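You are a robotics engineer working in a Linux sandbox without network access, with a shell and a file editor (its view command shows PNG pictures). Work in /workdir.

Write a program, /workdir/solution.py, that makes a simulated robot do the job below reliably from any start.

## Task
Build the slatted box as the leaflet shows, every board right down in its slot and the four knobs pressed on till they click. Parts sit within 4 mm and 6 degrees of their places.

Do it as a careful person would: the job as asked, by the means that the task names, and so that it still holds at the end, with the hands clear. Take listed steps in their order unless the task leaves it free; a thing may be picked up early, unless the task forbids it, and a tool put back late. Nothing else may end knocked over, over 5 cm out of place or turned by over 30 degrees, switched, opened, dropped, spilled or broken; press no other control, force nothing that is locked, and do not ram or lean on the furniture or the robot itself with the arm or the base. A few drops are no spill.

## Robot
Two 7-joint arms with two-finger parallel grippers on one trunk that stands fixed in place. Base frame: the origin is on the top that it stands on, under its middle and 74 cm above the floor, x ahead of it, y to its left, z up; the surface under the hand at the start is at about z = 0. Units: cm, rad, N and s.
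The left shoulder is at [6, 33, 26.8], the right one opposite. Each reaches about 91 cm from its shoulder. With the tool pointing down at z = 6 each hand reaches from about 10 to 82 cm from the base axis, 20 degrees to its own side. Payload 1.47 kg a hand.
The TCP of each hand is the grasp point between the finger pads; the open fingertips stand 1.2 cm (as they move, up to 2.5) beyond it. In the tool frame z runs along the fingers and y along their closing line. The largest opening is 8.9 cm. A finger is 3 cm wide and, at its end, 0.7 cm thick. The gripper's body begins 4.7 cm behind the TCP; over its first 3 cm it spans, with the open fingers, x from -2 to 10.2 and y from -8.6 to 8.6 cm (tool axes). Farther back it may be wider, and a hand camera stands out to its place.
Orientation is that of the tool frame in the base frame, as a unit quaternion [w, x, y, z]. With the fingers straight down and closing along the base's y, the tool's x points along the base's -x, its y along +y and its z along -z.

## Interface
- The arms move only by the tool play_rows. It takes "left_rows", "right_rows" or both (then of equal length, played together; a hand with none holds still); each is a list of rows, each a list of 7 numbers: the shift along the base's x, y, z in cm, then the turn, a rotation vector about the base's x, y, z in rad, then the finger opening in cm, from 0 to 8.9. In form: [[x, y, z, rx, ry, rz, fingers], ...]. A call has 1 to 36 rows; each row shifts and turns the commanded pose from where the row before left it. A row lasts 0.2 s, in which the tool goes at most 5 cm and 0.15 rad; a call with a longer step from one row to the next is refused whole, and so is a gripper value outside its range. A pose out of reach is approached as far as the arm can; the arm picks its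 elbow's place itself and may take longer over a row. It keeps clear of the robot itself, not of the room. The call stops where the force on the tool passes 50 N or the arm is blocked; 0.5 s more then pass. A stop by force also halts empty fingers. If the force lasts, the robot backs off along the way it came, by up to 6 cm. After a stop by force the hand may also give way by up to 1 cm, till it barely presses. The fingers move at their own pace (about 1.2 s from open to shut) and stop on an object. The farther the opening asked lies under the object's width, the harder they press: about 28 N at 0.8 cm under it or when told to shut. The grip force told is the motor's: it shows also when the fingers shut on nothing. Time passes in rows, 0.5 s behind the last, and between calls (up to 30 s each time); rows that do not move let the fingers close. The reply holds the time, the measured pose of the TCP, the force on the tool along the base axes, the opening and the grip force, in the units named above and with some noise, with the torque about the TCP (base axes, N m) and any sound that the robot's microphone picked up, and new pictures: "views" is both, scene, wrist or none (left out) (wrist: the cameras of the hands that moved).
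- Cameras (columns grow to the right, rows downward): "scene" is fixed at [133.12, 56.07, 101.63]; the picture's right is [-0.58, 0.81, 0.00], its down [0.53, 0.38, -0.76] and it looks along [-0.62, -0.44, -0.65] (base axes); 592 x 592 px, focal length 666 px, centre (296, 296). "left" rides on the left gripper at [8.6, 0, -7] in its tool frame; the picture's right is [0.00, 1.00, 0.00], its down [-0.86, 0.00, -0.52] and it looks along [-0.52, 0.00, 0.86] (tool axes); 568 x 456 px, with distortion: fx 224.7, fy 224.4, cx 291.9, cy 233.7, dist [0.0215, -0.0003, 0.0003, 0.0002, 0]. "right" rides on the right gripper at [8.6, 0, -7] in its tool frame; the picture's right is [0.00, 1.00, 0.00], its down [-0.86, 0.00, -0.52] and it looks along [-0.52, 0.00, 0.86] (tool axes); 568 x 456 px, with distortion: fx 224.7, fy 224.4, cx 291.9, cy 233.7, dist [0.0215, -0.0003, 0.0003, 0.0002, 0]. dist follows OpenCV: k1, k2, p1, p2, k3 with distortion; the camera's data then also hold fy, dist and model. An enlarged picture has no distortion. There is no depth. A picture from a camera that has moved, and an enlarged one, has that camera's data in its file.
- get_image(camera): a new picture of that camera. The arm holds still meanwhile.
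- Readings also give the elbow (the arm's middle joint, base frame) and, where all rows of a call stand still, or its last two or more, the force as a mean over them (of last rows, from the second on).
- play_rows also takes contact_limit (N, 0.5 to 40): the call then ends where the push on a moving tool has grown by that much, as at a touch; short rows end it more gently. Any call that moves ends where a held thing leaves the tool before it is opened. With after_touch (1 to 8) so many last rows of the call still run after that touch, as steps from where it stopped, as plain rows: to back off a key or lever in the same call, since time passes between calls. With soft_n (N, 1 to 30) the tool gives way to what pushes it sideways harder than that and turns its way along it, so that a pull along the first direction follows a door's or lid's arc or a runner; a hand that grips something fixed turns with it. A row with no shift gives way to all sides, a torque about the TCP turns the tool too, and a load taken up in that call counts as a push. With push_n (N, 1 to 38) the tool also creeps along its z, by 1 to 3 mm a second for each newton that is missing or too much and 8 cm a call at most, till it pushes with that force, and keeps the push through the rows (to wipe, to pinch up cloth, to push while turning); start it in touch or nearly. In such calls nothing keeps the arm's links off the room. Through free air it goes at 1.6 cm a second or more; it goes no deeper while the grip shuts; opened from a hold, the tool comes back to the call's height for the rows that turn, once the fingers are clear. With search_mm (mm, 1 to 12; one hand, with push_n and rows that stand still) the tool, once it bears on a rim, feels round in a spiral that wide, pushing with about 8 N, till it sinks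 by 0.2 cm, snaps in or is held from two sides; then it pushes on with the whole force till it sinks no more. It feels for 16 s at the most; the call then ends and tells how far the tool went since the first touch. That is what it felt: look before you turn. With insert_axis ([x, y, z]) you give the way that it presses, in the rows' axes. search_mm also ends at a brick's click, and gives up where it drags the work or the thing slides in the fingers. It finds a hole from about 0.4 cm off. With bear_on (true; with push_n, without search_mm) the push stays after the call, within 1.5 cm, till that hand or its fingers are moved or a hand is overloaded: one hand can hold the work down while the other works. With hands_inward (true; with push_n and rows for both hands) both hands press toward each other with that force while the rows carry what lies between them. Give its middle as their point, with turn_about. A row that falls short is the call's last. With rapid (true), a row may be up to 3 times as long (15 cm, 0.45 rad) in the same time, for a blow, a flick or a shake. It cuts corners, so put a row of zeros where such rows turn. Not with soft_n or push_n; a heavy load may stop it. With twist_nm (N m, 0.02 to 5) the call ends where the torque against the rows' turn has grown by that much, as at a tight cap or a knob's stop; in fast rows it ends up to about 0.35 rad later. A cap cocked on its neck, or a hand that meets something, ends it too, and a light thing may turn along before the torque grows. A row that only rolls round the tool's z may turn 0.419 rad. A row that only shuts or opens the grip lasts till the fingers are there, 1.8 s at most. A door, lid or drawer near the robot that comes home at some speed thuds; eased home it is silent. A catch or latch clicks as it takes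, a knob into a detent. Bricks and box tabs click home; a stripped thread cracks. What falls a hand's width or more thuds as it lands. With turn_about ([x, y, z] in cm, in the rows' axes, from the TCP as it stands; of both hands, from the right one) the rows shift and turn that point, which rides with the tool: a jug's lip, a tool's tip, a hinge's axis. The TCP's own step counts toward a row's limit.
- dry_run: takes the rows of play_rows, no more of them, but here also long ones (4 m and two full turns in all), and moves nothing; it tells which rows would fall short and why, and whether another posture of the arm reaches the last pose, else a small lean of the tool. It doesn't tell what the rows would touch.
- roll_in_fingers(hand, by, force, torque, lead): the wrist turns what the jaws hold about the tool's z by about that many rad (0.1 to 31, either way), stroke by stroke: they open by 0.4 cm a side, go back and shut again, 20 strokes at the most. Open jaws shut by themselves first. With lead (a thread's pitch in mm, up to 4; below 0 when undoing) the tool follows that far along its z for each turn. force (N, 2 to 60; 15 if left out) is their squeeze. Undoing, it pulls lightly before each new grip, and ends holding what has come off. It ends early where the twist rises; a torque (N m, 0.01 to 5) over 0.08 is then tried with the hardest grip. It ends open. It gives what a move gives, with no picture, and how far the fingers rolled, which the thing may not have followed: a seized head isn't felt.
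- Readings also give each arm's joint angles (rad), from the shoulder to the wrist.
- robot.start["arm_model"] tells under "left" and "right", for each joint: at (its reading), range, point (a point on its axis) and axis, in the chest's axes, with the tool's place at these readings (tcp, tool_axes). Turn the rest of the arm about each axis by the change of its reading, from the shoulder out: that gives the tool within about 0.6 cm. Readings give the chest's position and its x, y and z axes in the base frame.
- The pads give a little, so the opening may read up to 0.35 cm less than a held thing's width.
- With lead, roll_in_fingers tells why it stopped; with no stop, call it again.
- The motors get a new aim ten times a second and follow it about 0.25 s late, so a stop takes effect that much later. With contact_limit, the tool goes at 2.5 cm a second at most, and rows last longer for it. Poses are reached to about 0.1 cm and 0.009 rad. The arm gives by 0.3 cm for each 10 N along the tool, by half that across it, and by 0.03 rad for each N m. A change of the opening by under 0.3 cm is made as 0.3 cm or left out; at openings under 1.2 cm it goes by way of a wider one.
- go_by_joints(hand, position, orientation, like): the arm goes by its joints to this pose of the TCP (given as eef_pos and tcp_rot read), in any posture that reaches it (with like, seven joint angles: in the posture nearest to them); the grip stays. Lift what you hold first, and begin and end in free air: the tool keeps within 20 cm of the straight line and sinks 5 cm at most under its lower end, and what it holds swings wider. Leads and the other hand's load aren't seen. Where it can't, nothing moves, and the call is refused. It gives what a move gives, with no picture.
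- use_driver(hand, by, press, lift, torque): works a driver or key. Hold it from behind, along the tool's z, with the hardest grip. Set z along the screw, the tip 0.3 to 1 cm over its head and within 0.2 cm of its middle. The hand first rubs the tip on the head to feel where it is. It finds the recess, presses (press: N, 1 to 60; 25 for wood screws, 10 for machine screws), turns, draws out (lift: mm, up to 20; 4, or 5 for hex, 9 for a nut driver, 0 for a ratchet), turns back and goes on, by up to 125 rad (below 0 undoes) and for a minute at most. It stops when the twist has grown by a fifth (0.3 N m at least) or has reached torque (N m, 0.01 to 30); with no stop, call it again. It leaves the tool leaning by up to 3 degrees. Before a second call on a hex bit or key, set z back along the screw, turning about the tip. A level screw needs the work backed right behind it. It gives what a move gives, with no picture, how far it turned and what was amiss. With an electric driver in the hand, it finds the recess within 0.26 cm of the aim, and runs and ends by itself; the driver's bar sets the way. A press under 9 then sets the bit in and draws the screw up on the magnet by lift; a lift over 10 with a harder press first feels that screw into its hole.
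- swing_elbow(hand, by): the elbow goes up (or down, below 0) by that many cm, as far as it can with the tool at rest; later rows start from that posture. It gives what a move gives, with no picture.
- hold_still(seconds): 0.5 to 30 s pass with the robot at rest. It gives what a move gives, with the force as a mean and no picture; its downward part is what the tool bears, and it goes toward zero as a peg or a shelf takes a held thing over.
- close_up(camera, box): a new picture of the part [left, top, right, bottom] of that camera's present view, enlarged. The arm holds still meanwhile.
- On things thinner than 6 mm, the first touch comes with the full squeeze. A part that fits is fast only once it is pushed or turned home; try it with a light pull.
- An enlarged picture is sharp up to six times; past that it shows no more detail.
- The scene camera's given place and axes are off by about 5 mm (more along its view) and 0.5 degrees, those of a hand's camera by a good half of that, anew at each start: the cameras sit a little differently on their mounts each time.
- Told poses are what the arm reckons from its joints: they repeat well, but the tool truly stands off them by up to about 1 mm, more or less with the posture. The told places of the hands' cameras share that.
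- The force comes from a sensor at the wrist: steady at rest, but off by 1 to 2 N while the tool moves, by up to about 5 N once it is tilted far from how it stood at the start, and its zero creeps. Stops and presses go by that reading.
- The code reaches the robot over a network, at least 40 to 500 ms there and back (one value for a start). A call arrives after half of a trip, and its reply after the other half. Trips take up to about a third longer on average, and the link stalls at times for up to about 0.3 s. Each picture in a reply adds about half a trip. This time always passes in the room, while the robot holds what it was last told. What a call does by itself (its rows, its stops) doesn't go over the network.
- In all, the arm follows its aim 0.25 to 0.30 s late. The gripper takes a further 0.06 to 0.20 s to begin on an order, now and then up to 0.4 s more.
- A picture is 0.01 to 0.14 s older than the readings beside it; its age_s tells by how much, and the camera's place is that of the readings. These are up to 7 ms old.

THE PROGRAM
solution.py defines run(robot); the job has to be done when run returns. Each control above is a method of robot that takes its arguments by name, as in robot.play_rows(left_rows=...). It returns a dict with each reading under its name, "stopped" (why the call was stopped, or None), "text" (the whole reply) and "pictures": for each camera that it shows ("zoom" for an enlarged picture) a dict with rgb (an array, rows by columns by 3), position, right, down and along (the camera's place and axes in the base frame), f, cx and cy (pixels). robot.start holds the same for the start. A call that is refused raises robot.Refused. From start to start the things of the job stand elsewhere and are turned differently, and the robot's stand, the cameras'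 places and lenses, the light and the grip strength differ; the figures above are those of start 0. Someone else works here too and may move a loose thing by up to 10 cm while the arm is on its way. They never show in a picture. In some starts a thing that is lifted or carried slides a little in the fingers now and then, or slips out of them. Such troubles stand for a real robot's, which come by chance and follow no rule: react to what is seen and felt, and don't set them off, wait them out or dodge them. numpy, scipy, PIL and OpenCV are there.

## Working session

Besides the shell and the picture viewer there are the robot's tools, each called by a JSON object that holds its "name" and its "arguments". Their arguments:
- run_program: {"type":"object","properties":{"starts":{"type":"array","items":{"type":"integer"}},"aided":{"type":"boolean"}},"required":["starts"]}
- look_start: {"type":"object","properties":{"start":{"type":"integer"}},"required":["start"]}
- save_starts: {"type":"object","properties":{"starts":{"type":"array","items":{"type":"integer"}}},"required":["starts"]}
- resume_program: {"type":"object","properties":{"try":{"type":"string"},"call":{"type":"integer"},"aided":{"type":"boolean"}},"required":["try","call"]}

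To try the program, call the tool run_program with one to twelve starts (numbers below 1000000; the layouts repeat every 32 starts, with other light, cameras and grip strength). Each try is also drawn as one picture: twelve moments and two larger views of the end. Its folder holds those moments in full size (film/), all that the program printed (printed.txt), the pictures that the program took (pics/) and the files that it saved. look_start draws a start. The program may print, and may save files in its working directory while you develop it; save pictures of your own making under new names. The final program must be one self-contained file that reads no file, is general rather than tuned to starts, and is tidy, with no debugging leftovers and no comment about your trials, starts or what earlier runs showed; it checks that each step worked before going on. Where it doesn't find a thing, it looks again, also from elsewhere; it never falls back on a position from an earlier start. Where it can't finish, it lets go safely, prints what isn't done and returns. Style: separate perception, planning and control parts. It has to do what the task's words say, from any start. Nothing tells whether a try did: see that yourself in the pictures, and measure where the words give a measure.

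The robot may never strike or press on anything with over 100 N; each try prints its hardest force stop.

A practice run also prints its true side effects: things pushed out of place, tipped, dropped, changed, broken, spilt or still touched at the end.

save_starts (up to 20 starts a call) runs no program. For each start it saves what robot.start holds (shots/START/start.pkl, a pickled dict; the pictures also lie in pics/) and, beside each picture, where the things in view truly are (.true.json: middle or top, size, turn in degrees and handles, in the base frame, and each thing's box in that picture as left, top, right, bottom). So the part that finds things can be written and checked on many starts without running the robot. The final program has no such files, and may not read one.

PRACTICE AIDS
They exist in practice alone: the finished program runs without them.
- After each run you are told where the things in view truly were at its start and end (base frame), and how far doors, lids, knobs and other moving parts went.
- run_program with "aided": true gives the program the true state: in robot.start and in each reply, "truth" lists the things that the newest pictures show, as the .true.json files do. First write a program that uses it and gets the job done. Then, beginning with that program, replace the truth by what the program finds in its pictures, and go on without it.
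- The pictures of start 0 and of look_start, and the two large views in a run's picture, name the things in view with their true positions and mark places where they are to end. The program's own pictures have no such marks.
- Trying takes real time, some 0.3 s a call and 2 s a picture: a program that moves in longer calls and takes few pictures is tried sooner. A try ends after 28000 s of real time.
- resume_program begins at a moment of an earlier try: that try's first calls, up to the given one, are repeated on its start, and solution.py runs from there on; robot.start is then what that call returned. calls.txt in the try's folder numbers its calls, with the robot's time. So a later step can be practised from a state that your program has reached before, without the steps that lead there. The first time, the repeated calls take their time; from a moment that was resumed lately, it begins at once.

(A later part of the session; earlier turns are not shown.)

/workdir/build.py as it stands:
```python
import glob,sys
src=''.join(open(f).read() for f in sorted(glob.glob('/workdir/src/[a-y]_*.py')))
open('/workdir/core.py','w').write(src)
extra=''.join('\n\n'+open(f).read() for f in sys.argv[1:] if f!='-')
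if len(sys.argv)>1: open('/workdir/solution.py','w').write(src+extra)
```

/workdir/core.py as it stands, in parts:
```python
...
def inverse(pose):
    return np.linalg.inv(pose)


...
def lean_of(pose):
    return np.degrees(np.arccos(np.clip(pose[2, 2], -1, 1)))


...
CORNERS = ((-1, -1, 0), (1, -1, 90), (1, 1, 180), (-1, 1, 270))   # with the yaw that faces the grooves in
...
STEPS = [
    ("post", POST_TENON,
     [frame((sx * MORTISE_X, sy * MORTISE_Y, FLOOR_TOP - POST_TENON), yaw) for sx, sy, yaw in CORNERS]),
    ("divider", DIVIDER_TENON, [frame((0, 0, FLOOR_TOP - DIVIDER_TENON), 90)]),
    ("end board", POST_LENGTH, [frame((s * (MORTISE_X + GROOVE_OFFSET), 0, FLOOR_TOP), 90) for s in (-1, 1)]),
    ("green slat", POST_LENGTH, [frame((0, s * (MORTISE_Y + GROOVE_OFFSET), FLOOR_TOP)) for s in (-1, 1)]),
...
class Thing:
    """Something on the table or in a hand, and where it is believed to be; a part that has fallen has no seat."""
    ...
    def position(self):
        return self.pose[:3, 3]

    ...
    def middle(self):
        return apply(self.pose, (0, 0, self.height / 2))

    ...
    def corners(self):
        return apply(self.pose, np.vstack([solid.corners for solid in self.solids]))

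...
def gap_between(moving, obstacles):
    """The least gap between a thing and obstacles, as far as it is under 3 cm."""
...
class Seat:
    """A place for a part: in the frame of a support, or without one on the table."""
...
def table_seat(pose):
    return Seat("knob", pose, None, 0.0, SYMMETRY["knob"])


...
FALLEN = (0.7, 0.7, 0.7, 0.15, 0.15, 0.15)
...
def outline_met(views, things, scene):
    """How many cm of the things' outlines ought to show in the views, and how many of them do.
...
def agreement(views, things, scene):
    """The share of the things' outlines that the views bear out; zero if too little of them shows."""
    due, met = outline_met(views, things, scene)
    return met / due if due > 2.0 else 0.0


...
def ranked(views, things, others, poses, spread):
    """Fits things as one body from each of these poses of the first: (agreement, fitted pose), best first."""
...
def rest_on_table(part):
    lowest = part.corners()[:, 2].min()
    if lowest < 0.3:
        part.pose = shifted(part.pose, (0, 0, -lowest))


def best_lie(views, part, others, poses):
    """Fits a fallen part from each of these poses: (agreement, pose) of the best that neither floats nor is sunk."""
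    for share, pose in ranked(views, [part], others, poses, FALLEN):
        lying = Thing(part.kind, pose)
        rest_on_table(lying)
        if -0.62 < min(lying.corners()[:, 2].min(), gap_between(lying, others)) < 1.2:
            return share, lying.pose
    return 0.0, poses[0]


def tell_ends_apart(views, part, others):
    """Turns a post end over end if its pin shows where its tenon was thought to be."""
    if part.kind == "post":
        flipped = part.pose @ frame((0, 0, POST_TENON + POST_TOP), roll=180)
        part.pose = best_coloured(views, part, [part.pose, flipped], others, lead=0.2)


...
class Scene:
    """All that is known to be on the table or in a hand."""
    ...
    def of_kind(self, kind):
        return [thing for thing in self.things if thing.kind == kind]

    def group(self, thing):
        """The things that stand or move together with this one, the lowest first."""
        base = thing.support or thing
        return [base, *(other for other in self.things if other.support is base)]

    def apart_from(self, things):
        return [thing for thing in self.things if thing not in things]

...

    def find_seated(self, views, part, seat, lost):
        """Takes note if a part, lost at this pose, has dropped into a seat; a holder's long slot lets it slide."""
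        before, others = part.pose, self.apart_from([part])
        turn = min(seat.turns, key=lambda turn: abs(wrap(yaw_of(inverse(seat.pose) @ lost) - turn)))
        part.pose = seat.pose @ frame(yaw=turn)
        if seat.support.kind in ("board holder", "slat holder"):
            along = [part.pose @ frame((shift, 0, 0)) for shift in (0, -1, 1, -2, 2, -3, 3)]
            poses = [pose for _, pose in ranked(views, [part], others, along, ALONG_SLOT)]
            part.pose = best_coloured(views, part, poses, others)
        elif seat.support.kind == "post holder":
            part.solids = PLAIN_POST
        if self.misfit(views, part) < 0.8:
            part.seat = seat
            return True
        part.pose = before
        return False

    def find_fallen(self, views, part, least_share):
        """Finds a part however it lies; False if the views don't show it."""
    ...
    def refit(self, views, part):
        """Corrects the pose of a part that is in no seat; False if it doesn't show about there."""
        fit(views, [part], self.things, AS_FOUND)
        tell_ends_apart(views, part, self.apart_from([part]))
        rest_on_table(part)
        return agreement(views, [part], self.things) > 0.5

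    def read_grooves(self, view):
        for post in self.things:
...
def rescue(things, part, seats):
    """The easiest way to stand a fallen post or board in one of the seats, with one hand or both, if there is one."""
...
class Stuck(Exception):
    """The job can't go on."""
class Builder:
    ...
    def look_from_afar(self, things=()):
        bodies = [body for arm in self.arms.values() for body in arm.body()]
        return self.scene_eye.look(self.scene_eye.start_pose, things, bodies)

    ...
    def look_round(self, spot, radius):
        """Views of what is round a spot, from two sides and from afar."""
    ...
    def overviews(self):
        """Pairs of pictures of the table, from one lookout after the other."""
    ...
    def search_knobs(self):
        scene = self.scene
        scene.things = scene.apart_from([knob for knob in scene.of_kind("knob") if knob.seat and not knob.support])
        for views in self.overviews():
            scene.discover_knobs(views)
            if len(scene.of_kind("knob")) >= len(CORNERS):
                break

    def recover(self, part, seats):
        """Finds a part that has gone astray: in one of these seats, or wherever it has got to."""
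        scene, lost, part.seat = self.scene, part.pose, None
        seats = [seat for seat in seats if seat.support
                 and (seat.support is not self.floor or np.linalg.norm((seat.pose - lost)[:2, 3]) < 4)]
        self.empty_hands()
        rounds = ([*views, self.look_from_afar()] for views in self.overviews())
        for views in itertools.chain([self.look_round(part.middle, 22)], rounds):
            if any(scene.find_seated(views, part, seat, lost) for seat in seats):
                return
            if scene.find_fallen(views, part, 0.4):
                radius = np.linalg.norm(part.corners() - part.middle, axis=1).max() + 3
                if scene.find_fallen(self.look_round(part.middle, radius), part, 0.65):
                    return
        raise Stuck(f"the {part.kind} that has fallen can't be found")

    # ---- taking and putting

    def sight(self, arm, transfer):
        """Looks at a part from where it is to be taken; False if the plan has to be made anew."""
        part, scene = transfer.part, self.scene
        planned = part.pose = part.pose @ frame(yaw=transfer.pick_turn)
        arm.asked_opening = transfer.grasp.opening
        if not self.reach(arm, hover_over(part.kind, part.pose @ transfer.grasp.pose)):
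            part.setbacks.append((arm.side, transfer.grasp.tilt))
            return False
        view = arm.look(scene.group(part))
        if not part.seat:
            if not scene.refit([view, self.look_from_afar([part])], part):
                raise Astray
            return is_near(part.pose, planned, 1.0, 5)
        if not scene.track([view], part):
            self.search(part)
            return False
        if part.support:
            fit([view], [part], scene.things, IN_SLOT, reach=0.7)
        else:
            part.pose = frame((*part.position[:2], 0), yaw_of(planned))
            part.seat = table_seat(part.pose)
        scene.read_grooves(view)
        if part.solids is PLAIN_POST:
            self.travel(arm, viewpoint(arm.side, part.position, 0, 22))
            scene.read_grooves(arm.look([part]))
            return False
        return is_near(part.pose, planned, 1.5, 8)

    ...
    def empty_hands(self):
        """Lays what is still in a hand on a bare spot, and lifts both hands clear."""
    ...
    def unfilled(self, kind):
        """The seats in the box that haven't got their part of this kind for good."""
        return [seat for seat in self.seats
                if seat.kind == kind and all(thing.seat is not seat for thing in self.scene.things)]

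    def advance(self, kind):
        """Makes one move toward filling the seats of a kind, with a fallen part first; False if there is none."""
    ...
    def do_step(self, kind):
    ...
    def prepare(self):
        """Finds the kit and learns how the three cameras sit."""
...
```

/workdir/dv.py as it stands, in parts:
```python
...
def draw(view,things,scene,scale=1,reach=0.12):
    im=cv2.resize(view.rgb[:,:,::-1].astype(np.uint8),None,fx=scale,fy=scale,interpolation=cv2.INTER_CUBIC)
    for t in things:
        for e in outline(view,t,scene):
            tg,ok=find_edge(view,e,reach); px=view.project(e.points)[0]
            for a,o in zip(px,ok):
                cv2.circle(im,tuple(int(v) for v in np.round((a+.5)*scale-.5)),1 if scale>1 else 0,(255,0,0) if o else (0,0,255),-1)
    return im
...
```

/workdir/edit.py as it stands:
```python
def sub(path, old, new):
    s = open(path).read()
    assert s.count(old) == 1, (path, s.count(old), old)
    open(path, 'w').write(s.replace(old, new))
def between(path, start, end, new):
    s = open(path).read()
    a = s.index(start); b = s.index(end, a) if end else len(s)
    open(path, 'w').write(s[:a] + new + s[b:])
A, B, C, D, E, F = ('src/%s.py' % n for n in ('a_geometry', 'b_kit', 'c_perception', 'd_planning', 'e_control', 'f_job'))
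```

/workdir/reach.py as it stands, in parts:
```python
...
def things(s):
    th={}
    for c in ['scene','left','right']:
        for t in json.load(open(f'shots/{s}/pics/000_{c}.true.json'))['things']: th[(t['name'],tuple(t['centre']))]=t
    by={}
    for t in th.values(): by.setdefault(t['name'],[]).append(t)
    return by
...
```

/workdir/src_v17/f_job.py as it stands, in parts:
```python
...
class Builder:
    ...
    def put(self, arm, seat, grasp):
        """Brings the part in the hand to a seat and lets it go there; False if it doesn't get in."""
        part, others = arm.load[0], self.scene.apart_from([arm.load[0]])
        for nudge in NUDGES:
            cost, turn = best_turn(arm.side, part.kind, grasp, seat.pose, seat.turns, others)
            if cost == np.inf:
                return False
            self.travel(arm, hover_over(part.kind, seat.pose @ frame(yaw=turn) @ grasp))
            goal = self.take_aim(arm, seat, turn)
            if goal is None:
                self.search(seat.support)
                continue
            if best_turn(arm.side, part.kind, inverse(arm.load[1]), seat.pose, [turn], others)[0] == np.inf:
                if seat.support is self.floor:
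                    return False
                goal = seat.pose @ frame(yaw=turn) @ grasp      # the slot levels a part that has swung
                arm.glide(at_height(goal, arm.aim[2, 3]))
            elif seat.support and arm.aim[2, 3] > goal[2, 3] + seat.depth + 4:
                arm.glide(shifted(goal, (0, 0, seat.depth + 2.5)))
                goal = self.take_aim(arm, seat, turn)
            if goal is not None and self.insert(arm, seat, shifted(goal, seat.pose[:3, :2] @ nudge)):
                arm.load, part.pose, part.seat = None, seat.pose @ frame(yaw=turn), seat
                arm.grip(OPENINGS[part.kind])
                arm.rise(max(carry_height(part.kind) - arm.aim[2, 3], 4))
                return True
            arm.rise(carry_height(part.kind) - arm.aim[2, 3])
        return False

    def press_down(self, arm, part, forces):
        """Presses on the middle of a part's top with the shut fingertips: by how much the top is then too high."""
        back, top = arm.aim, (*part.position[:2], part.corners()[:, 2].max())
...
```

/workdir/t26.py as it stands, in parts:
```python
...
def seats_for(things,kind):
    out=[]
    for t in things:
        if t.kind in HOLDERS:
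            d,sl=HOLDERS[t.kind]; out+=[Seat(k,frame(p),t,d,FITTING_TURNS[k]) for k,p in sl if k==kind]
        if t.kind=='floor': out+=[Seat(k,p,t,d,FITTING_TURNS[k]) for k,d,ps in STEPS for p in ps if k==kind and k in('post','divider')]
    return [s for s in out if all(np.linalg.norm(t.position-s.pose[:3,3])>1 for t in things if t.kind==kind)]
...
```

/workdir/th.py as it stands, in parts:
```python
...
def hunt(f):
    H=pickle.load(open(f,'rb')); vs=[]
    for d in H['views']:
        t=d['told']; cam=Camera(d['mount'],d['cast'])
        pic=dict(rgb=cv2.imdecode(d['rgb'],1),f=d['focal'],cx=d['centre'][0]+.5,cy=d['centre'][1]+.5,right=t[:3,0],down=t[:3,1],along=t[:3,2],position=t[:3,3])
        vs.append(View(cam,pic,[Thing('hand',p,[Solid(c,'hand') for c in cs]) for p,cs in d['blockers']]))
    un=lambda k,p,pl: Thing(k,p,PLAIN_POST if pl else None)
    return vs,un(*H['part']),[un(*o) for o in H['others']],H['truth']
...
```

```bash
cd /workdir && cat src/e_control.py; cat hook.py drop4.py t26.py
```

```text
# ======================================================================================================
# Control
# ======================================================================================================

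ROWS_PER_CALL = 36
ROW_SHIFT, ROW_TURN = 4.8, 0.146                 # cm and rad: the most that a row is given
USUAL_JOINTS = [-0.3, 0, 2.0, 0, 1.3, 0]         # rad, from the second joint on: the elbow up, the hand down


class Astray(Exception):
    """A part has left the fingers, has turned askew in them, or isn't where it was."""


def in_rows(start, goal):
    """The poses that lead to the goal in steps that fit in a row."""
    step = step_between(start, goal)
    count = 1 + int(max(np.linalg.norm(step[:3]) / ROW_SHIFT, np.linalg.norm(step[3:]) / ROW_TURN))
    return [stepped(start, step * k / count) for k in range(1, count + 1)]


class Eye:
    """A camera, fixed or on a hand."""

    def __init__(self, robot, name):
        self.robot, self.name = robot, name
        self.camera = Camera(np.eye(4))
        self.lens = robot.start["pictures"][name]
        self.start_pose = View(self.camera, self.lens).told

    def look(self, pose, things, blockers):
        """A picture from this pose of the camera, enlarged as far as it still takes in the things."""
        size = np.array(self.lens["rgb"].shape[1::-1])
        low, high = np.zeros(2), size
        if things:
            local = apply(inverse(pose @ self.camera.mount), np.vstack([thing.skin() for thing in things]))
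            local[:, 2] = np.maximum(local[:, 2], 1)
            slopes = np.vstack([(local[:, :2] + margin) / local[:, 2:] for margin in (-1.0, 1.0)])
            pixels = np.clip(self.lens["f"] * slopes + (self.lens["cx"], self.lens["cy"]), 0, size)
            half = size / 2 * max(np.max(np.ptp(pixels, axis=0) / size), 1 / 5)
            middle = np.clip((pixels.min(0) + pixels.max(0)) / 2, half, size - half)
            low, high = middle - half, middle + half
        reply = self.robot.close_up(camera=self.name, box=[int(round(value)) for value in (*low, *high)])
        return View(self.camera, reply["pictures"]["zoom"], blockers)


class Arm:
    """One arm with its hand and camera: the last readings, and the moves that it makes."""

    def __init__(self, robot, side):
        self.robot, self.side = robot, side
        self.eye = Eye(robot, side)
        self.asked_opening = 8.9
        self.load = None          # the part in the fingers and how it is held
        self.clicks = 0           # how many have been heard
        self.take_in(robot.start)
        self.aim = self.tool      # the commanded pose, from which the next rows count
        self.eye_in_tool = inverse(self.tool) @ self.eye.start_pose

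    def take_in(self, reply):
        w, x, y, z = reply[f"{self.side}_tcp_rot"]
        self.tool = frame(reply[f"{self.side}_eef_pos"])
        self.tool[:3, :3] = Rotation.from_quat([x, y, z, w]).as_matrix()
        self.opening = reply[f"{self.side}_opening"]
        self.elbow = np.array(reply[f"{self.side}_elbow"])
        self.joints = reply[f"{self.side}_joint angles"]
        self.clicks += "snap" in str(reply.get("heard"))
        if self.load:
            part, grasp = self.load
            part.pose = self.tool @ inverse(grasp.pose)
            lost = "left the tool" in str(reply["stopped"]) or self.opening < 0.3
            if lost or not self.holds(grasp):
                self.load = None if lost else (part, replace(grasp, width=self.opening))
                self.aim = self.tool
                raise Astray

    def send(self, steps, **options):
        """Plays rows of shifts and turns; tells why they were stopped, if they were."""
        rows = np.round([[*step, self.asked_opening] for step in steps], 5).tolist()
        reply = self.robot.play_rows(**{f"{self.side}_rows": rows}, **options)
        self.take_in(reply)
        return reply["stopped"]

    def play(self, poses, **options):
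        """Takes the tool through the poses; False if it is stopped or falls short."""
        poses = [pose for leg in zip([self.aim, *poses], poses) for pose in in_rows(*leg)]
        for first in range(0, len(poses), ROWS_PER_CALL):
            batch = poses[first:first + ROWS_PER_CALL]
            stopped = self.send([step_between(*pair) for pair in zip([self.aim, *batch], batch)], **options)
            miss = step_between(batch[-1], self.tool)
            self.aim = self.tool if stopped or np.linalg.norm(miss) > 0.2 else stepped(batch[-1], 0.4 * miss)
            if stopped or not is_near(self.tool, batch[-1], 2.0, 8):
                return False
        return True

    def glide(self, *goals, stride=2.0):
        stations = [self.aim, *goals]
        return self.play([pose for leg in zip(stations, goals) for pose in sweep(self.side, *leg, stride)])

    def untwist(self):
        """Rolls the hand to the middle of its joint's range."""
        turn = self.joints[6] * (1 if self.side == "right" else -1)
        self.play([stepped(self.aim, (0, 0, 0, 0, 0, turn * share)) for share in (0.5, 1)])

    def is_flipped(self):
        """Whether the wrist has turned over, so that it would soon meet its joints' ends."""
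        return abs(self.joints[4]) > 2.0

    def regain_posture(self, facing=0.0):
        """Lifts the hand clear of everything, and brings the arm to its usual posture, facing this way."""
        self.glide(aloft(self.side, self.aim))
        goal = frame(SHOULDERS[self.side] * (1, 1, 0), facing) @ tool_pose((42, 0, HIGH_WAY + 4), 0)
        orientation = np.roll(Rotation.from_matrix(goal[:3, :3]).as_quat(), 1)
        with suppress(self.robot.Refused):
            self.take_in(self.robot.go_by_joints(hand=self.side, position=goal[:3, 3].tolist(),
                                                 orientation=orientation.tolist(),
                                                 like=[float(np.radians(facing)), *USUAL_JOINTS]))
        self.aim = self.tool

    def raise_elbow(self):
        """The elbow drifts as the arm moves; up, it keeps the arm off the leaflet's stand."""
        if np.linalg.norm(self.elbow - top_elbow(self.side, self.tool)) > 4:
            self.take_in(self.robot.swing_elbow(hand=self.side, by=30))
            self.aim = self.tool

    def follow(self, stations):
        """Goes fast along a route; False if it doesn't get to the end."""
        for station in stations:
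            if not self.glide(station, stride=3.5):
                return False
            self.raise_elbow()
        return True

    def rise(self, height):
        self.glide(shifted(self.aim, (0, 0, height)))

    def rise_to(self, height):
        if self.aim[2, 3] < height - 0.2:
            self.glide(at_height(self.aim, height))

    def feel_along(self, shift, limit, stride=0.5):
        """Shifts the tool unless the push on it grows by the limit; True at such a touch."""
        count = int(np.linalg.norm(shift) / stride) + 1
        poses = [shifted(self.aim, np.multiply(shift, k / count)) for k in range(1, count + 1)]
        return not self.play(poses, contact_limit=limit)

    def settle(self, goal, points=((0, 0, 0),), tolerance=0.1):
        """Takes out what is left of the sideways error of these points of the tool frame, unless it is held up."""
        for _ in range(3):
            misses = apply(goal, points) - apply(self.tool, points)
            if np.linalg.norm(misses[:, :2], axis=1).max() <= tolerance or np.abs(misses[:, 2]).max() > 0.5:
                break
            self.play([goal])

    def press(self, forces):
        """Presses down with these forces in turn till it clicks, and eases off: the tool's pose at the last force.

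        The arm gives sideways under the load, which is steered against.
        """
        start, clicks = self.tool, self.clicks
        for force in forces:
            drift = (self.tool - start)[:2, 3]
            self.send([(*(-drift / 4), 0, 0, 0, 0)] * 6, push_n=force, insert_axis=[0, 0, -1])
            if self.clicks > clicks:
                break
        pressed = self.tool
        self.send([(0, 0, 1, 0, 0, 0)] * (2 + force // 10))
        self.aim = self.tool
        return pressed

    def drag(self, shift):
        """Shifts the tool while it bears lightly on what is under it."""
        self.send([(*shift / ROWS_PER_CALL, 0, 0, 0)] * ROWS_PER_CALL, push_n=5, insert_axis=[0, 0, -1])
        self.aim = self.tool

    def grip(self, opening):
        self.asked_opening = opening
        self.play([self.aim])

    def release(self):
        grasp, self.load = self.load[1], None
        self.grip(grasp.opening)

    def holds(self, grasp):
        return abs(self.opening - grasp.width) < 0.3

    def look(self, things=(), blockers=()):
        hand = Thing("hand", self.tool, hand_shape(round(self.opening, 1)))
        return self.eye.look(self.tool @ self.eye_in_tool, things, [hand, *blockers])

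    def body(self):
        """The hand and the links, as they may hide things from another camera."""
        joints = [SHOULDERS[self.side], self.elbow, wrist_of(self.side, self.tool)]
        ball = 6.5 * np.vstack([np.eye(3), -np.eye(3)])
        links = [Solid(np.vstack([first + ball, second + ball]), "hand") for first, second in zip(joints, joints[1:])]
        return [Thing("hand", self.tool, [*hand_shape(round(self.opening, 1)), CAMERA_HOUSING]),
                Thing("links", frame(), links)]
# ---- development hook (not part of the final program)
import pickle as _pk, time as _time, traceback as _tb, zlib as _zl
_LOG = open('log.txt', 'w'); _CALLS = []; _STATE = {'truth': [], 'n': 0}
def _log(*a):
    print(*a, file=_LOG, flush=True)
def _r(a, n=2): return np.round(np.asarray(a, float), n).tolist()
_NAMES = {'floor': 'mortised floor board', 'post': 'corner post', 'green slat': 'side slat', 'cream slat': 'side slat', 'end board': 'end board', 'divider': 'divider board', 'knob': 'post knob'}
_HT = {'floor': 1.8, 'post': 11.5, 'green slat': 4.6, 'cream slat': 4.6, 'end board': 9.2, 'divider': 9.2, 'knob': 2.3}
def _err(t):
    c = [q for q in _STATE['truth'] if q['name'] == _NAMES.get(t.kind)]
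    if not c: return ''
    mid = apply(t.pose, (0, 0, _HT[t.kind] / 2))
    q = min(c, key=lambda q: np.linalg.norm(np.array(q['centre']) - mid))
    e = (mid - q['centre']) @ t.pose[:3, :3]
    return ' ERR(own axes) %s yaw %.1f tilt %s/%.1f' % (_r(e), wrap(2 * (yaw_of(t.pose) - q['yaw'])) / 2 if t.kind != 'knob' else 0, q['tilt'], lean_of(t.pose))
class _Spy:
    def __init__(s, robot): s._r = robot; s.start = robot.start; s.Refused = robot.Refused
    def __getattr__(s, name):
        f = getattr(s._r, name)
        def call(**kw):
            rep = f(**kw); _STATE['n'] += 1
            if rep.get('pictures') and 'truth' in rep: _STATE['truth'] = rep['truth'] + (_STATE['truth'] if kw.get('camera') == 'scene' else [])
            keep = dict(rep); keep['pictures'] = {k: dict(v, rgb=cv2.imencode('.png', v['rgb'])[1]) for k, v in rep.get('pictures', {}).items()}
            _CALLS.append((name, kw, keep))
            if 'truth' in rep and rep.get('pictures'):
                for q in rep['truth']:
                    if q['tilt'] > 12 and q['name'] != 'leaflet' and not _STATE.get('drops'): _log('TILTED #%d' % _STATE['n'], q['name'], q['centre'], q['yaw'], q['tilt'])
            side = 'left' if 'left_rows' in kw or kw.get('hand') == 'left' else 'right'
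            if side + '_eef_pos' in rep:
                rows = np.array(kw.get(side + '_rows', [[0] * 7]))
                extra = [l for l in rep['text'].split('\n') if not l.startswith(('t:', 'left_', 'right_', 'chest', 'left joints', 'right joints', 'truth', 'TRUTH'))]
                _log(' #%d t=%.1f %s %dx%s g%.1f %s -> %s F%s T%s op %.2f/%.0f el%s %s' % (_STATE['n'], rep['t'], side[0], len(rows), _r(rows[:, :3].sum(0)), rows[-1, 6], {k: v for k, v in kw.items() if 'rows' not in k} or '', rep[side + '_eef_pos'], rep[side + '_wrist_force'], rep[side + '_torque'], rep[side + '_opening'], rep[side + '_finger_force'], _r(rep[side + '_elbow'], 0), ' | '.join(extra)[:400].replace("the force on the tool changed by as much as was asked; the commanded pose now lies on the row's line, as far along as the tool got", 'TOUCH')))
                for l in extra:
                    if 'as much as was asked' not in l and l != 'heard: snap' and not (name == 'swing_elbow' and 'out of reach' in l): _log('EVENT #%d t=%.0f %s %s' % (_STATE['n'], rep['t'], rep[side + '_eef_pos'], l[:150]))
            else: _log(' #%d %s %s' % (_STATE['n'], name, kw))
            return rep
        return call
_fit0, _loc0, _agr0, _nt0, _gt0 = fit, locate, agreement, next_transfer, groove_turn
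def fit(views, things, scene, spread, reach=1.0, pivot=None, calibrate=False):
    before = things[0].pose.copy(); _fit0(views, things, scene, spread, reach, pivot, calibrate)
    if spread is FIXED:
        _log('   align', _r(views[0].camera.mount[:3, 3]), _r(np.degrees(step_between(np.eye(4), views[0].camera.mount)[3:])), round(float(_agr0(views, things, scene)), 2))
    elif not _STATE.get('quiet'):
        ref = before if pivot is None else pivot
        d = inverse(ref) @ things[0].pose @ inverse(before) @ ref
        due, met = outline_met(views, things, scene)
        _log('   fit %s(%d)%s moved %s rot %s met %.0f/%.0f=%.2f at %s %.1f%s' % (things[0].kind, len(things), ' in hand' if pivot is not None else '', _r(d[:3, 3]), _r(np.degrees(step_between(np.eye(4), d)[3:])), met, due, met / max(due, 1e-6), _r(things[0].position), yaw_of(things[0].pose), _err(things[0])), *([[_r(outline_met([v], things, scene), 0) for v in views]] if len(views) == 2 else []))
        if calibrate: _log('   mount', _r(views[0].camera.mount[:3, 3]), _r(np.degrees(step_between(np.eye(4), views[0].camera.mount)[3:])), [round(float(_agr0([v], things, scene)), 2) for v in views])
def locate(views, things, others, count=4):
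    res = _loc0(views, things, others, count)
    _log('   locate', things[0].kind, [(round(float(a), 2), _r(p[:2, 3], 1), round(yaw_of(p))) for a, p in res[:6]]); return res
def next_transfer(*a):
    t = _nt0(*a)
    if t: _log('PLAN %s %s %s -> %s tilt %.0f grasp %s cost %.1f' % (t.side, t.part.kind, _r(t.part.position, 1), _r(t.seat.pose[:3, 3], 1), tilt_of(t.grasp.pose), _r(t.grasp.pose[:3, 3], 1), t.cost))
    return t
def groove_turn(view, post, scene):
    r = _gt0(view, post, scene)
    c = [q for q in _STATE['truth'] if q['name'] == 'corner post' and np.linalg.norm(np.array(q['centre'][:2]) - post.position[:2]) < 2]
    _log('   grooves', r, 'yaw', None if r is None else round(wrap(yaw_of(post.pose) + r)), 'truth', [q['yaw'] for q in c]); return r
def _wrap(cls, name, when=lambda r: True):
    f = getattr(cls, name)
    def g(self, *a, **k):
        r = f(self, *a, **k)
        if when(r): _log('%s #%d %s %s -> %s' % ('NOTE' if name == 'misfit' and r < 0.3 or name == 'press_down' and a[1].kind == 'knob' else 'EVENT', _STATE['n'], name, [getattr(x, 'kind', '') for x in a], round(float(r), 2) if isinstance(r, float) else r))
        return r
    setattr(cls, name, g)
for _n in ('insert', 'put', 'confirm'): _wrap(Builder, _n, lambda r: not r)
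for _n in ('search', 'search_knobs', 'press_down'): _wrap(Builder, _n)
for _n in ('track', 'calibrate', 'align'): _wrap(Scene, _n, lambda r: not r)
_wrap(Scene, 'misfit')
_ranked0, _rescue0, _ff0 = ranked, rescue, Scene.find_fallen
def ranked(views, things, others, poses, spread):
    q = _STATE.get('quiet'); _STATE['quiet'] = True; res = _ranked0(views, things, others, poses, spread); _STATE['quiet'] = q
    if spread is FALLEN: _log('   ranked', [(round(float(a), 2), _r(apply(p, (0, 0, things[0].height / 2)), 1), _r(p[:3, 2], 1)) for a, p in res[:4]])
    return res
def rescue(*a):
    t0 = _time.process_time(); t = _rescue0(*a)
    if a[1].kind == 'knob': return t
    _log('EVENT rescue', t and '%s %s rims %s tilt %.0f roll %.0f grasp %s -> %s %s cost %.1f' % (t.side, t.part.kind, t.grasp.by_rims, tilt_of(t.part.pose @ frame(yaw=t.pick_turn) @ t.grasp.pose), roll_of(t.part.pose @ frame(yaw=t.pick_turn) @ t.grasp.pose), _r(t.grasp.pose[:3, 3], 1), t.second_grasp and (_r(t.second_grasp.pose[:3, 3], 1), round(tilt_of(t.second_grasp.pose))), _r(t.seat.pose[:3, 3], 0), t.cost), '%.0fs' % (_time.process_time() - t0))
    return t
def _ff(self, views, part, share):
    pack = lambda t: (t.kind, t.pose, t.solids is PLAIN_POST)
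    _pk.dump(dict(views=[dict(rgb=cv2.imencode('.png', v.rgb.astype(np.uint8))[1], focal=v.focal, centre=v.centre, told=v.told, mount=v.camera.mount, cast=v.camera.cast, blockers=[(b.pose, [s.corners for s in b.solids]) for b in v.blockers]) for v in views], others=[pack(t) for t in self.things if t is not part], part=pack(part), truth=_STATE['truth']), open('hunt%03d.pkl' % _STATE['n'], 'wb'))
    t0 = _time.process_time(); r = _ff0(self, views, part, share)
    _log('EVENT #%d find_fallen %s -> %s %s lean %.0f %s %.0fs' % (_STATE['n'], part.kind, r, _r(part.middle, 1), lean_of(part.pose), _err(part), _time.process_time() - t0)); return r
Scene.find_fallen = _ff
_wrap(Scene, 'find_seated', lambda r: r)
_wrap(Scene, 'refit', lambda r: not r)
_wrap(Builder, 'seize', lambda r: not r)
_wrap(Builder, "shows_seated")
_uf0 = Arm.regain_posture
def _uf(self, **k):
    _log("EVENT regain", self.joints); _uf0(self, **k); _log("EVENT regained", self.joints)
Arm.regain_posture = _uf
_righting0, _dragging0 = laying_down, dragging
def laying_down(things, knob):
    t = _righting0(things, knob)
    _log('EVENT righting', t and '%s lean %.0f grasp tilt %d world tilt %.0f -> %s lean %.0f cost %.1f' % (t.side, lean_of(knob.pose), t.grasp.tilt, tilt_of(knob.pose @ t.grasp.pose), _r(t.seat.pose[:3, 3], 0), lean_of(t.seat.pose), t.cost)); return t
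def dragging(things, part):
    w = _dragging0(things, part)
    _log('EVENT dragging', part.kind, w and (w[0], _r(w[1][:3, 3], 1), round(tilt_of(w[1])), _r(w[2], 1))); return w
_lower0 = Builder.lower
def _lower(self, arm, seat, goal, limit):
    r = _lower0(self, arm, seat, goal, limit)
    if abs(r) > 0.4: _log('EVENT #%d lower %s short %.2f' % (_STATE['n'], seat.kind, r))
    return r
Builder.lower = _lower
_run0 = run
def run(robot):
    t0 = _time.time()
    try: _run0(_Spy(robot))
    except Exception: _log(_tb.format_exc()); print(_tb.format_exc()[-600:])
    finally:
        if not _STATE.get('replay'): _pk.dump((robot.start, _CALLS), open('calls.pkl', 'wb'))
        print('calls', len(_CALLS), 'real', round(_time.time() - t0), 'cpu', round(_time.process_time()))
# ---- development: lets parts fall on purpose during the lift or early in the carry, to practise the recovery
def _let_fall(arm, poses, k):
    poses = poses[:k + 4] + [poses[:k + 4][-1]] * 2
    wide = arm.load[1].width + 1.5
    rows = [[*step_between(a, b), 0.0 if i < k else wide] for i, (a, b) in enumerate(zip([arm.aim, *poses], poses))]
    _log('EVENT DROP', arm.load[0].kind, _r(poses[k][:3, 3], 0))
    arm.asked_opening = wide
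    try: arm.take_in(arm.robot.play_rows(**{arm.side + '_rows': np.round(rows, 5).tolist()}))
    finally:
        if _STATE['rng'].random() < 0.85: arm.load = None
_take0, _carry0 = Builder.take, Builder.carry_out
def _carry(self, transfer):
    _STATE['transfer'] = transfer; return _carry0(self, transfer)
def _take(self, arm, part, grasp):
    t, rng, due = _STATE['transfer'], _STATE['rng'], False
    if part.seat and _STATE['drops'].get(part.kind, 0) > 0:
        _STATE['drops'][part.kind] -= 1; due = _STATE['drops'][part.kind] == 0
    if due and rng.random() < 0.4:
        goal = part.pose @ grasp.pose; up = (hover_over(part.kind, goal) - goal)[:3, 3]
        if not self.seize(arm, part, grasp, up): raise Astray
        poses = sweep(arm.side, arm.aim, shifted(arm.aim, up), 1.5); _let_fall(arm, poses, int(rng.integers(1, len(poses) - 2)))
    _take0(self, arm, part, grasp)
    if due:
        turn = best_turn(arm.side, part.kind, grasp, t.seat.pose, t.seat.turns, self.scene.apart_from([part]))[1]
        stations = route(arm.side, arm.aim, hover_over(part.kind, t.seat.pose @ frame(yaw=turn) @ grasp.pose), round(arm.opening, 1), self.scene.things, arm.load)
        legs = [sweep(arm.side, *leg, 3.5) for leg in zip([arm.aim, *stations], stations)]
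        k = int(rng.integers(0, 1 + int(0.5 * sum(map(len, legs)))))
        for poses in legs:
            if k < len(poses): _let_fall(arm, poses, k)
            arm.play(poses); arm.raise_elbow(); k -= len(poses)
    if _STATE.get('regain') == part.kind and not t.second_grasp:
        _STATE['regain'] = None; arm.regain_posture()
Builder.take, Builder.carry_out = _take, _carry
_run1 = _run0
def _full(robot):
    _STATE['rng'] = rng = np.random.default_rng(int(robot.start['pictures']['scene']['rgb'].sum()))
    steps = [STEPS[i] for i in rng.choice(5, 2, replace=False, p=np.array([3, 1.5, 2.5, 2, 3]) / 12)] + [STEPS[5]]
    _STATE['drops'] = {k: int(rng.integers(1, 1 + len(p))) for k, _, p in steps}
    _STATE['regain'] = STEPS[rng.integers(6)][0] if rng.random() < 0.0 else None
    _run1(robot)
_run0 = _full
from th import *
import sys
def seats_for(things,kind):
    out=[]
    for t in things:
        if t.kind in HOLDERS:
            d,sl=HOLDERS[t.kind]; out+=[Seat(k,frame(p),t,d,FITTING_TURNS[k]) for k,p in sl if k==kind]
        if t.kind=='floor': out+=[Seat(k,p,t,d,FITTING_TURNS[k]) for k,d,ps in STEPS for p in ps if k==kind and k in('post','divider')]
    return [s for s in out if all(np.linalg.norm(t.position-s.pose[:3,3])>1 for t in things if t.kind==kind)]
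def case(f):
    vs,part,others,truth=hunt(f); sc=Scene(); sc.things=others+[part]; ok=sc.find_fallen(vs,part,.55); return ok,vs,part,sc
if __name__=='__main__':
  ims=[]
  for f in sys.argv[1:]:
    ok,vs,part,sc=case('runs/'+f+'.pkl'); t0=time.time()
    t=part.kind!='knob' and rescue(sc.things,part,seats_for(sc.apart_from([part]),part.kind)) or laying_down(sc.things,part)
    print(f,part.kind,ok,part.middle.round(1),round(lean_of(part.pose)),part.pose[:3,:3].T[:,2].round(2),t and (t.side,t.grasp.by_rims,round(t.cost,1),t.grasp.tilt,round(tilt_of(part.pose@t.grasp.pose)),round(lean_of(t.seat.pose)),t.seat.pose[:3,3].round(1)),'%.0fs'%(time.time()-t0))
    ims.append(cv2.resize(draw(vs[-1],[part],sc.things),(380,380)))
  cv2.imwrite('pics/a.png',np.hstack(ims))
```

```bash
cd /workdir && cat > e10.py <<'EOF'
from edit import *
sub(C, '''        tell_ends_apart(views, part, self.apart_from([part]))
        rest_on_table(part)
        return agreement(views, [part], self.things) > 0.5
''', '''        tell_ends_apart(views, part, self.apart_from([part]))
        share = agreement(views, [part], self.things)
        rest_on_table(part)
        return share > 0.5
''')
sub(F, '''            if not scene.refit([view, self.look_from_afar([part])], part):
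                raise Astray
''', '''            if not scene.refit([view, self.look_from_afar([part])], part):
                part.setbacks.append((arm.side, transfer.grasp.tilt))
                raise Astray
''')
between(C, 'def best_lie(', 'def tell_ends_apart', '''def best_lie(views, part, others, poses):
    """Fits a fallen part from each of these poses: (agreement, pose) of the best that neither floats nor is sunk.

    A part that is about upright may have its foot in a slot.
    """
    for share, pose in ranked(views, [part], others, poses, FALLEN):
        lying = Thing(part.kind, pose)
        rest_on_table(lying)
        height, leeway = lying.corners()[:, 2].min(), 1.3 if lean_of(pose) < 20 and part.kind != "knob" else 0.62
        if height > -0.62 and -leeway < min(height, gap_between(lying, others)) < 1.2:
            return share, lying.pose
    return 0.0, poses[0]


''')
sub(C, '''    def find_seated(self''', '''    def take_out_knocked(self, views):
        """Takes out, and tells, the loose knobs and the free-standing posts that don't show where they stood."""
        def is_gone(thing):
            due, met = outline_met(views, [thing], self.things)
            return due > (15 if thing.kind == "knob" else 40) and met < 0.18 * due

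        loose = [knob for knob in self.of_kind("knob") if knob.seat and not knob.support]
        loose += [post for post in self.of_kind("post") if post.support
                  and all(other.kind != "end board" for other in self.group(post))
                  and agreement(views, [post.support], self.things) > 0.5]
        knocked = [thing for thing in loose if is_gone(thing)]
        self.things = self.apart_from(knocked)
        return knocked

    def find_seated(self''')
between(F, '    def recover(self, part, seats):', '    # ---- taking and putting', '''    def hunt(self, part, seats, first_views):
        """Finds a part that has gone astray: in one of these seats, or wherever it has got to."""
        scene, lost, part.seat = self.scene, part.pose, None
        seats = [seat for seat in seats if seat.support
                 and (seat.support is not self.floor or np.linalg.norm((seat.pose - lost)[:2, 3]) < 4)]
        rounds = ([*views, self.look_from_afar()] for views in self.overviews())
        for views in itertools.chain([first_views], rounds):
            if any(scene.find_seated(views, part, seat, lost) for seat in seats):
                return
            if scene.find_fallen(views, part, 0.4):
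                radius = np.linalg.norm(part.corners() - part.middle, axis=1).max() + 3
                if scene.find_fallen(self.look_round(part.middle, radius), part, 0.65):
                    return
        raise Stuck(f"the {part.kind} that has fallen can't be found")

    def recover(self, part, seats):
        """Empties the hands and finds a part that has gone astray, and then those that it has knocked away."""
        part.seat, spot = None, part.middle
        ...

''')
EOF
grep -n "empty_hands\|def release" src/*.py | head; cat th.py | head -60
```

```text
src/e_control.py:181:    def release(self):
src/f_job.py:130:        self.empty_hands()
src/f_job.py:300:    def empty_hands(self):
src/f_job.py:445:        self.empty_hands()
from dv import *
import glob,sys
def hunt(f):
    H=pickle.load(open(f,'rb')); vs=[]
    for d in H['views']:
        t=d['told']; cam=Camera(d['mount'],d['cast'])
        pic=dict(rgb=cv2.imdecode(d['rgb'],1),f=d['focal'],cx=d['centre'][0]+.5,cy=d['centre'][1]+.5,right=t[:3,0],down=t[:3,1],along=t[:3,2],position=t[:3,3])
        vs.append(View(cam,pic,[Thing('hand',p,[Solid(c,'hand') for c in cs]) for p,cs in d['blockers']]))
    un=lambda k,p,pl: Thing(k,p,PLAIN_POST if pl else None)
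    return vs,un(*H['part']),[un(*o) for o in H['others']],H['truth']
def hunts(kind,pat='runs/*/hunt*.pkl'):
    return [f for f in sorted(glob.glob(pat)) if kind in pickle.load(open(f,'rb'))['part'][0]]
```

```bash
cd /workdir && python - <<'EOF'
s=open('e10.py').read()
s=s.replace('''        part.seat, spot = None, part.middle
        ...
''','''        part.seat = None
        self.empty_hands()
        views = self.look_round(part.middle, 22)
        knocked = self.scene.take_out_knocked(views)
        self.hunt(part, seats, views)
        for other in knocked:
            self.scene.things.append(other)
            self.hunt(other, [other.seat], self.look_round(other.middle, 22))
''')
s=s.replace('''    A part that is about upright may have its foot in a slot.
    """
''','''    A part that is about upright may have its foot in a slot, and a larger part may have pushed a knob aside.
    """
    firm = [thing for thing in others if thing.kind != "knob" or part.kind == "knob"]
''').replace('''        if height > -0.62 and -leeway < min(height, gap_between(lying, others)) < 1.2:
''','''        if height > -0.62 and gap_between(lying, firm) > -leeway and min(height, gap_between(lying, others)) < 1.2:
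''')
s+='''
between(F, '    def do_step(self, kind):', '    def prepare(self):', \'\'\'    def next_kind(self):
        """The kind of part of the first step that isn't done; None at the end."""
        return next((kind for kind, _, _ in STEPS if self.unfilled(kind)), None)

\'\'\')
sub(F, \'\'\'        for kind, _, _ in STEPS:
            self.do_step(kind)
\'\'\', \'\'\'        for moves, kind in enumerate(iter(self.next_kind, None)):
            if kind == "knob" and len(self.scene.of_kind(kind)) < len(CORNERS):
                self.search_knobs()
            if moves > MOST_MOVES or not self.advance(kind):
                raise Stuck(f"the next {kind} can't be brought to its place")
\'\'\')
sub(F, \'\'\'still count as seated
\'\'\', \'\'\'still count as seated
MOST_MOVES = 60               # of parts, after which the job is given up
\'\'\')
'''
open('e10.py','w').write(s)
EOF
python e10.py && python build.py && awk 'length>120' core.py; python t26.py 032_start188/hunt181 032_start188/hunt188 032_start185/hunt313 032_start185/hunt320 2>&1 | tail; ls runs | tail -15
```

```text
032_start188/hunt181 divider True [56.3 -3.3  6. ] 8 [-0.13  0.    0.99] ('left', False, np.float64(0.1), 0, -8, 0, array([52.4, 19.4,  0.8])) 4s
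032_start188/hunt188 divider True [56.3 -3.3  6. ] 8 [-0.14  0.    0.99] ('left', False, np.float64(0.1), 0, -8, 0, array([52.4, 19.4,  0.8])) 4s
032_start185/hunt313 cream slat True [ 51.5 -21.3   3.5] 79 [-0.29  0.94  0.18] ('right', True, np.float64(26.5), 0, -163, 0, array([ 51.9, -29.2,   0.6])) 5s
032_start185/hunt320 cream slat True [ 51.5 -21.3   3.5] 79 [-0.29  0.94  0.18] ('right', True, np.float64(26.5), 0, -163, 0, array([ 51.9, -29.2,   0.6])) 5s
030_start218
031_start210
031_start215
032_start179
032_start182
032_start183
032_start184
032_start185
032_start186
032_start187
032_start188
032_start189
032_start190
032_start191
032_start210
```

```bash
cd /workdir && cat > t56.py <<'EOF'
from th import *
vs,part,others,truth=hunt('runs/032_start187/hunt064.pkl')
sc=Scene(); sc.things=others+[part]
holder=[t for t in others if t.kind=='post holder'][0]; floor=[t for t in others if t.kind=='floor'][0]
for t in others:
    if t.kind=='post':
        sup=holder if np.linalg.norm(t.position-holder.position)<7 else floor
        t.seat=Seat('post',inverse(sup.pose)@t.pose,sup,1.2,(0,))
    if t.kind=='knob': t.seat=table_seat(t.pose)
kn=sc.take_out_knocked(vs); print([(k.kind,k.position.round(1)) for k in kn])
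print([(q['name'],q['centre'],q['tilt']) for q in truth if 'post' in q['name'] and 'knob' not in q['name']][:6])
for p in [part]+kn:
    if p not in sc.things: sc.things.append(p)
    print(sc.find_fallen(vs,p,0.4),p.middle.round(1),round(lean_of(p.pose)))
for p in [part]+kn:
    from t26 import seats_for
    t=rescue(sc.things,p,seats_for([x for x in sc.things if x.seat or x.kind!='post'],'post')); print(t and (t.side,t.cost))
cv2.imwrite('pics/a.png',np.hstack([cv2.resize(draw(v,[part]+kn,sc.things),(460,400)) for v in vs]))
EOF
python t56.py
```

```text
[('post', array([53.1, 38.2,  1.1])), ('post', array([48.1, 34.6,  1.1]))]
[('corner post', [58.4, 42.0, 2.4], 104), ('corner post', [63.9, -9.0, 6.4], 0), ('corner post', [48.2, 37.6, 3.5], 90), ('corner post', [50.3, 30.6, 3.3], 95), ('corner post', [58.4, 42.0, 2.4], 104), ('corner post', [63.9, -9.0, 6.4], 0)]
True [58.4 41.9  2.5] 104
True [48.1 37.5  3.4] 90
True [50.3 30.6  3.9] 95
('left', np.float64(7.785971591563578))
('left', np.float64(29.181259139707695))
('left', np.float64(10.675191995620564))
```

```bash
cd /workdir && cp -r src src_v28 && python build.py hook.py drop4.py && python -c "import ast;ast.parse(open('solution.py').read())"
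```

```text
(no output)
```

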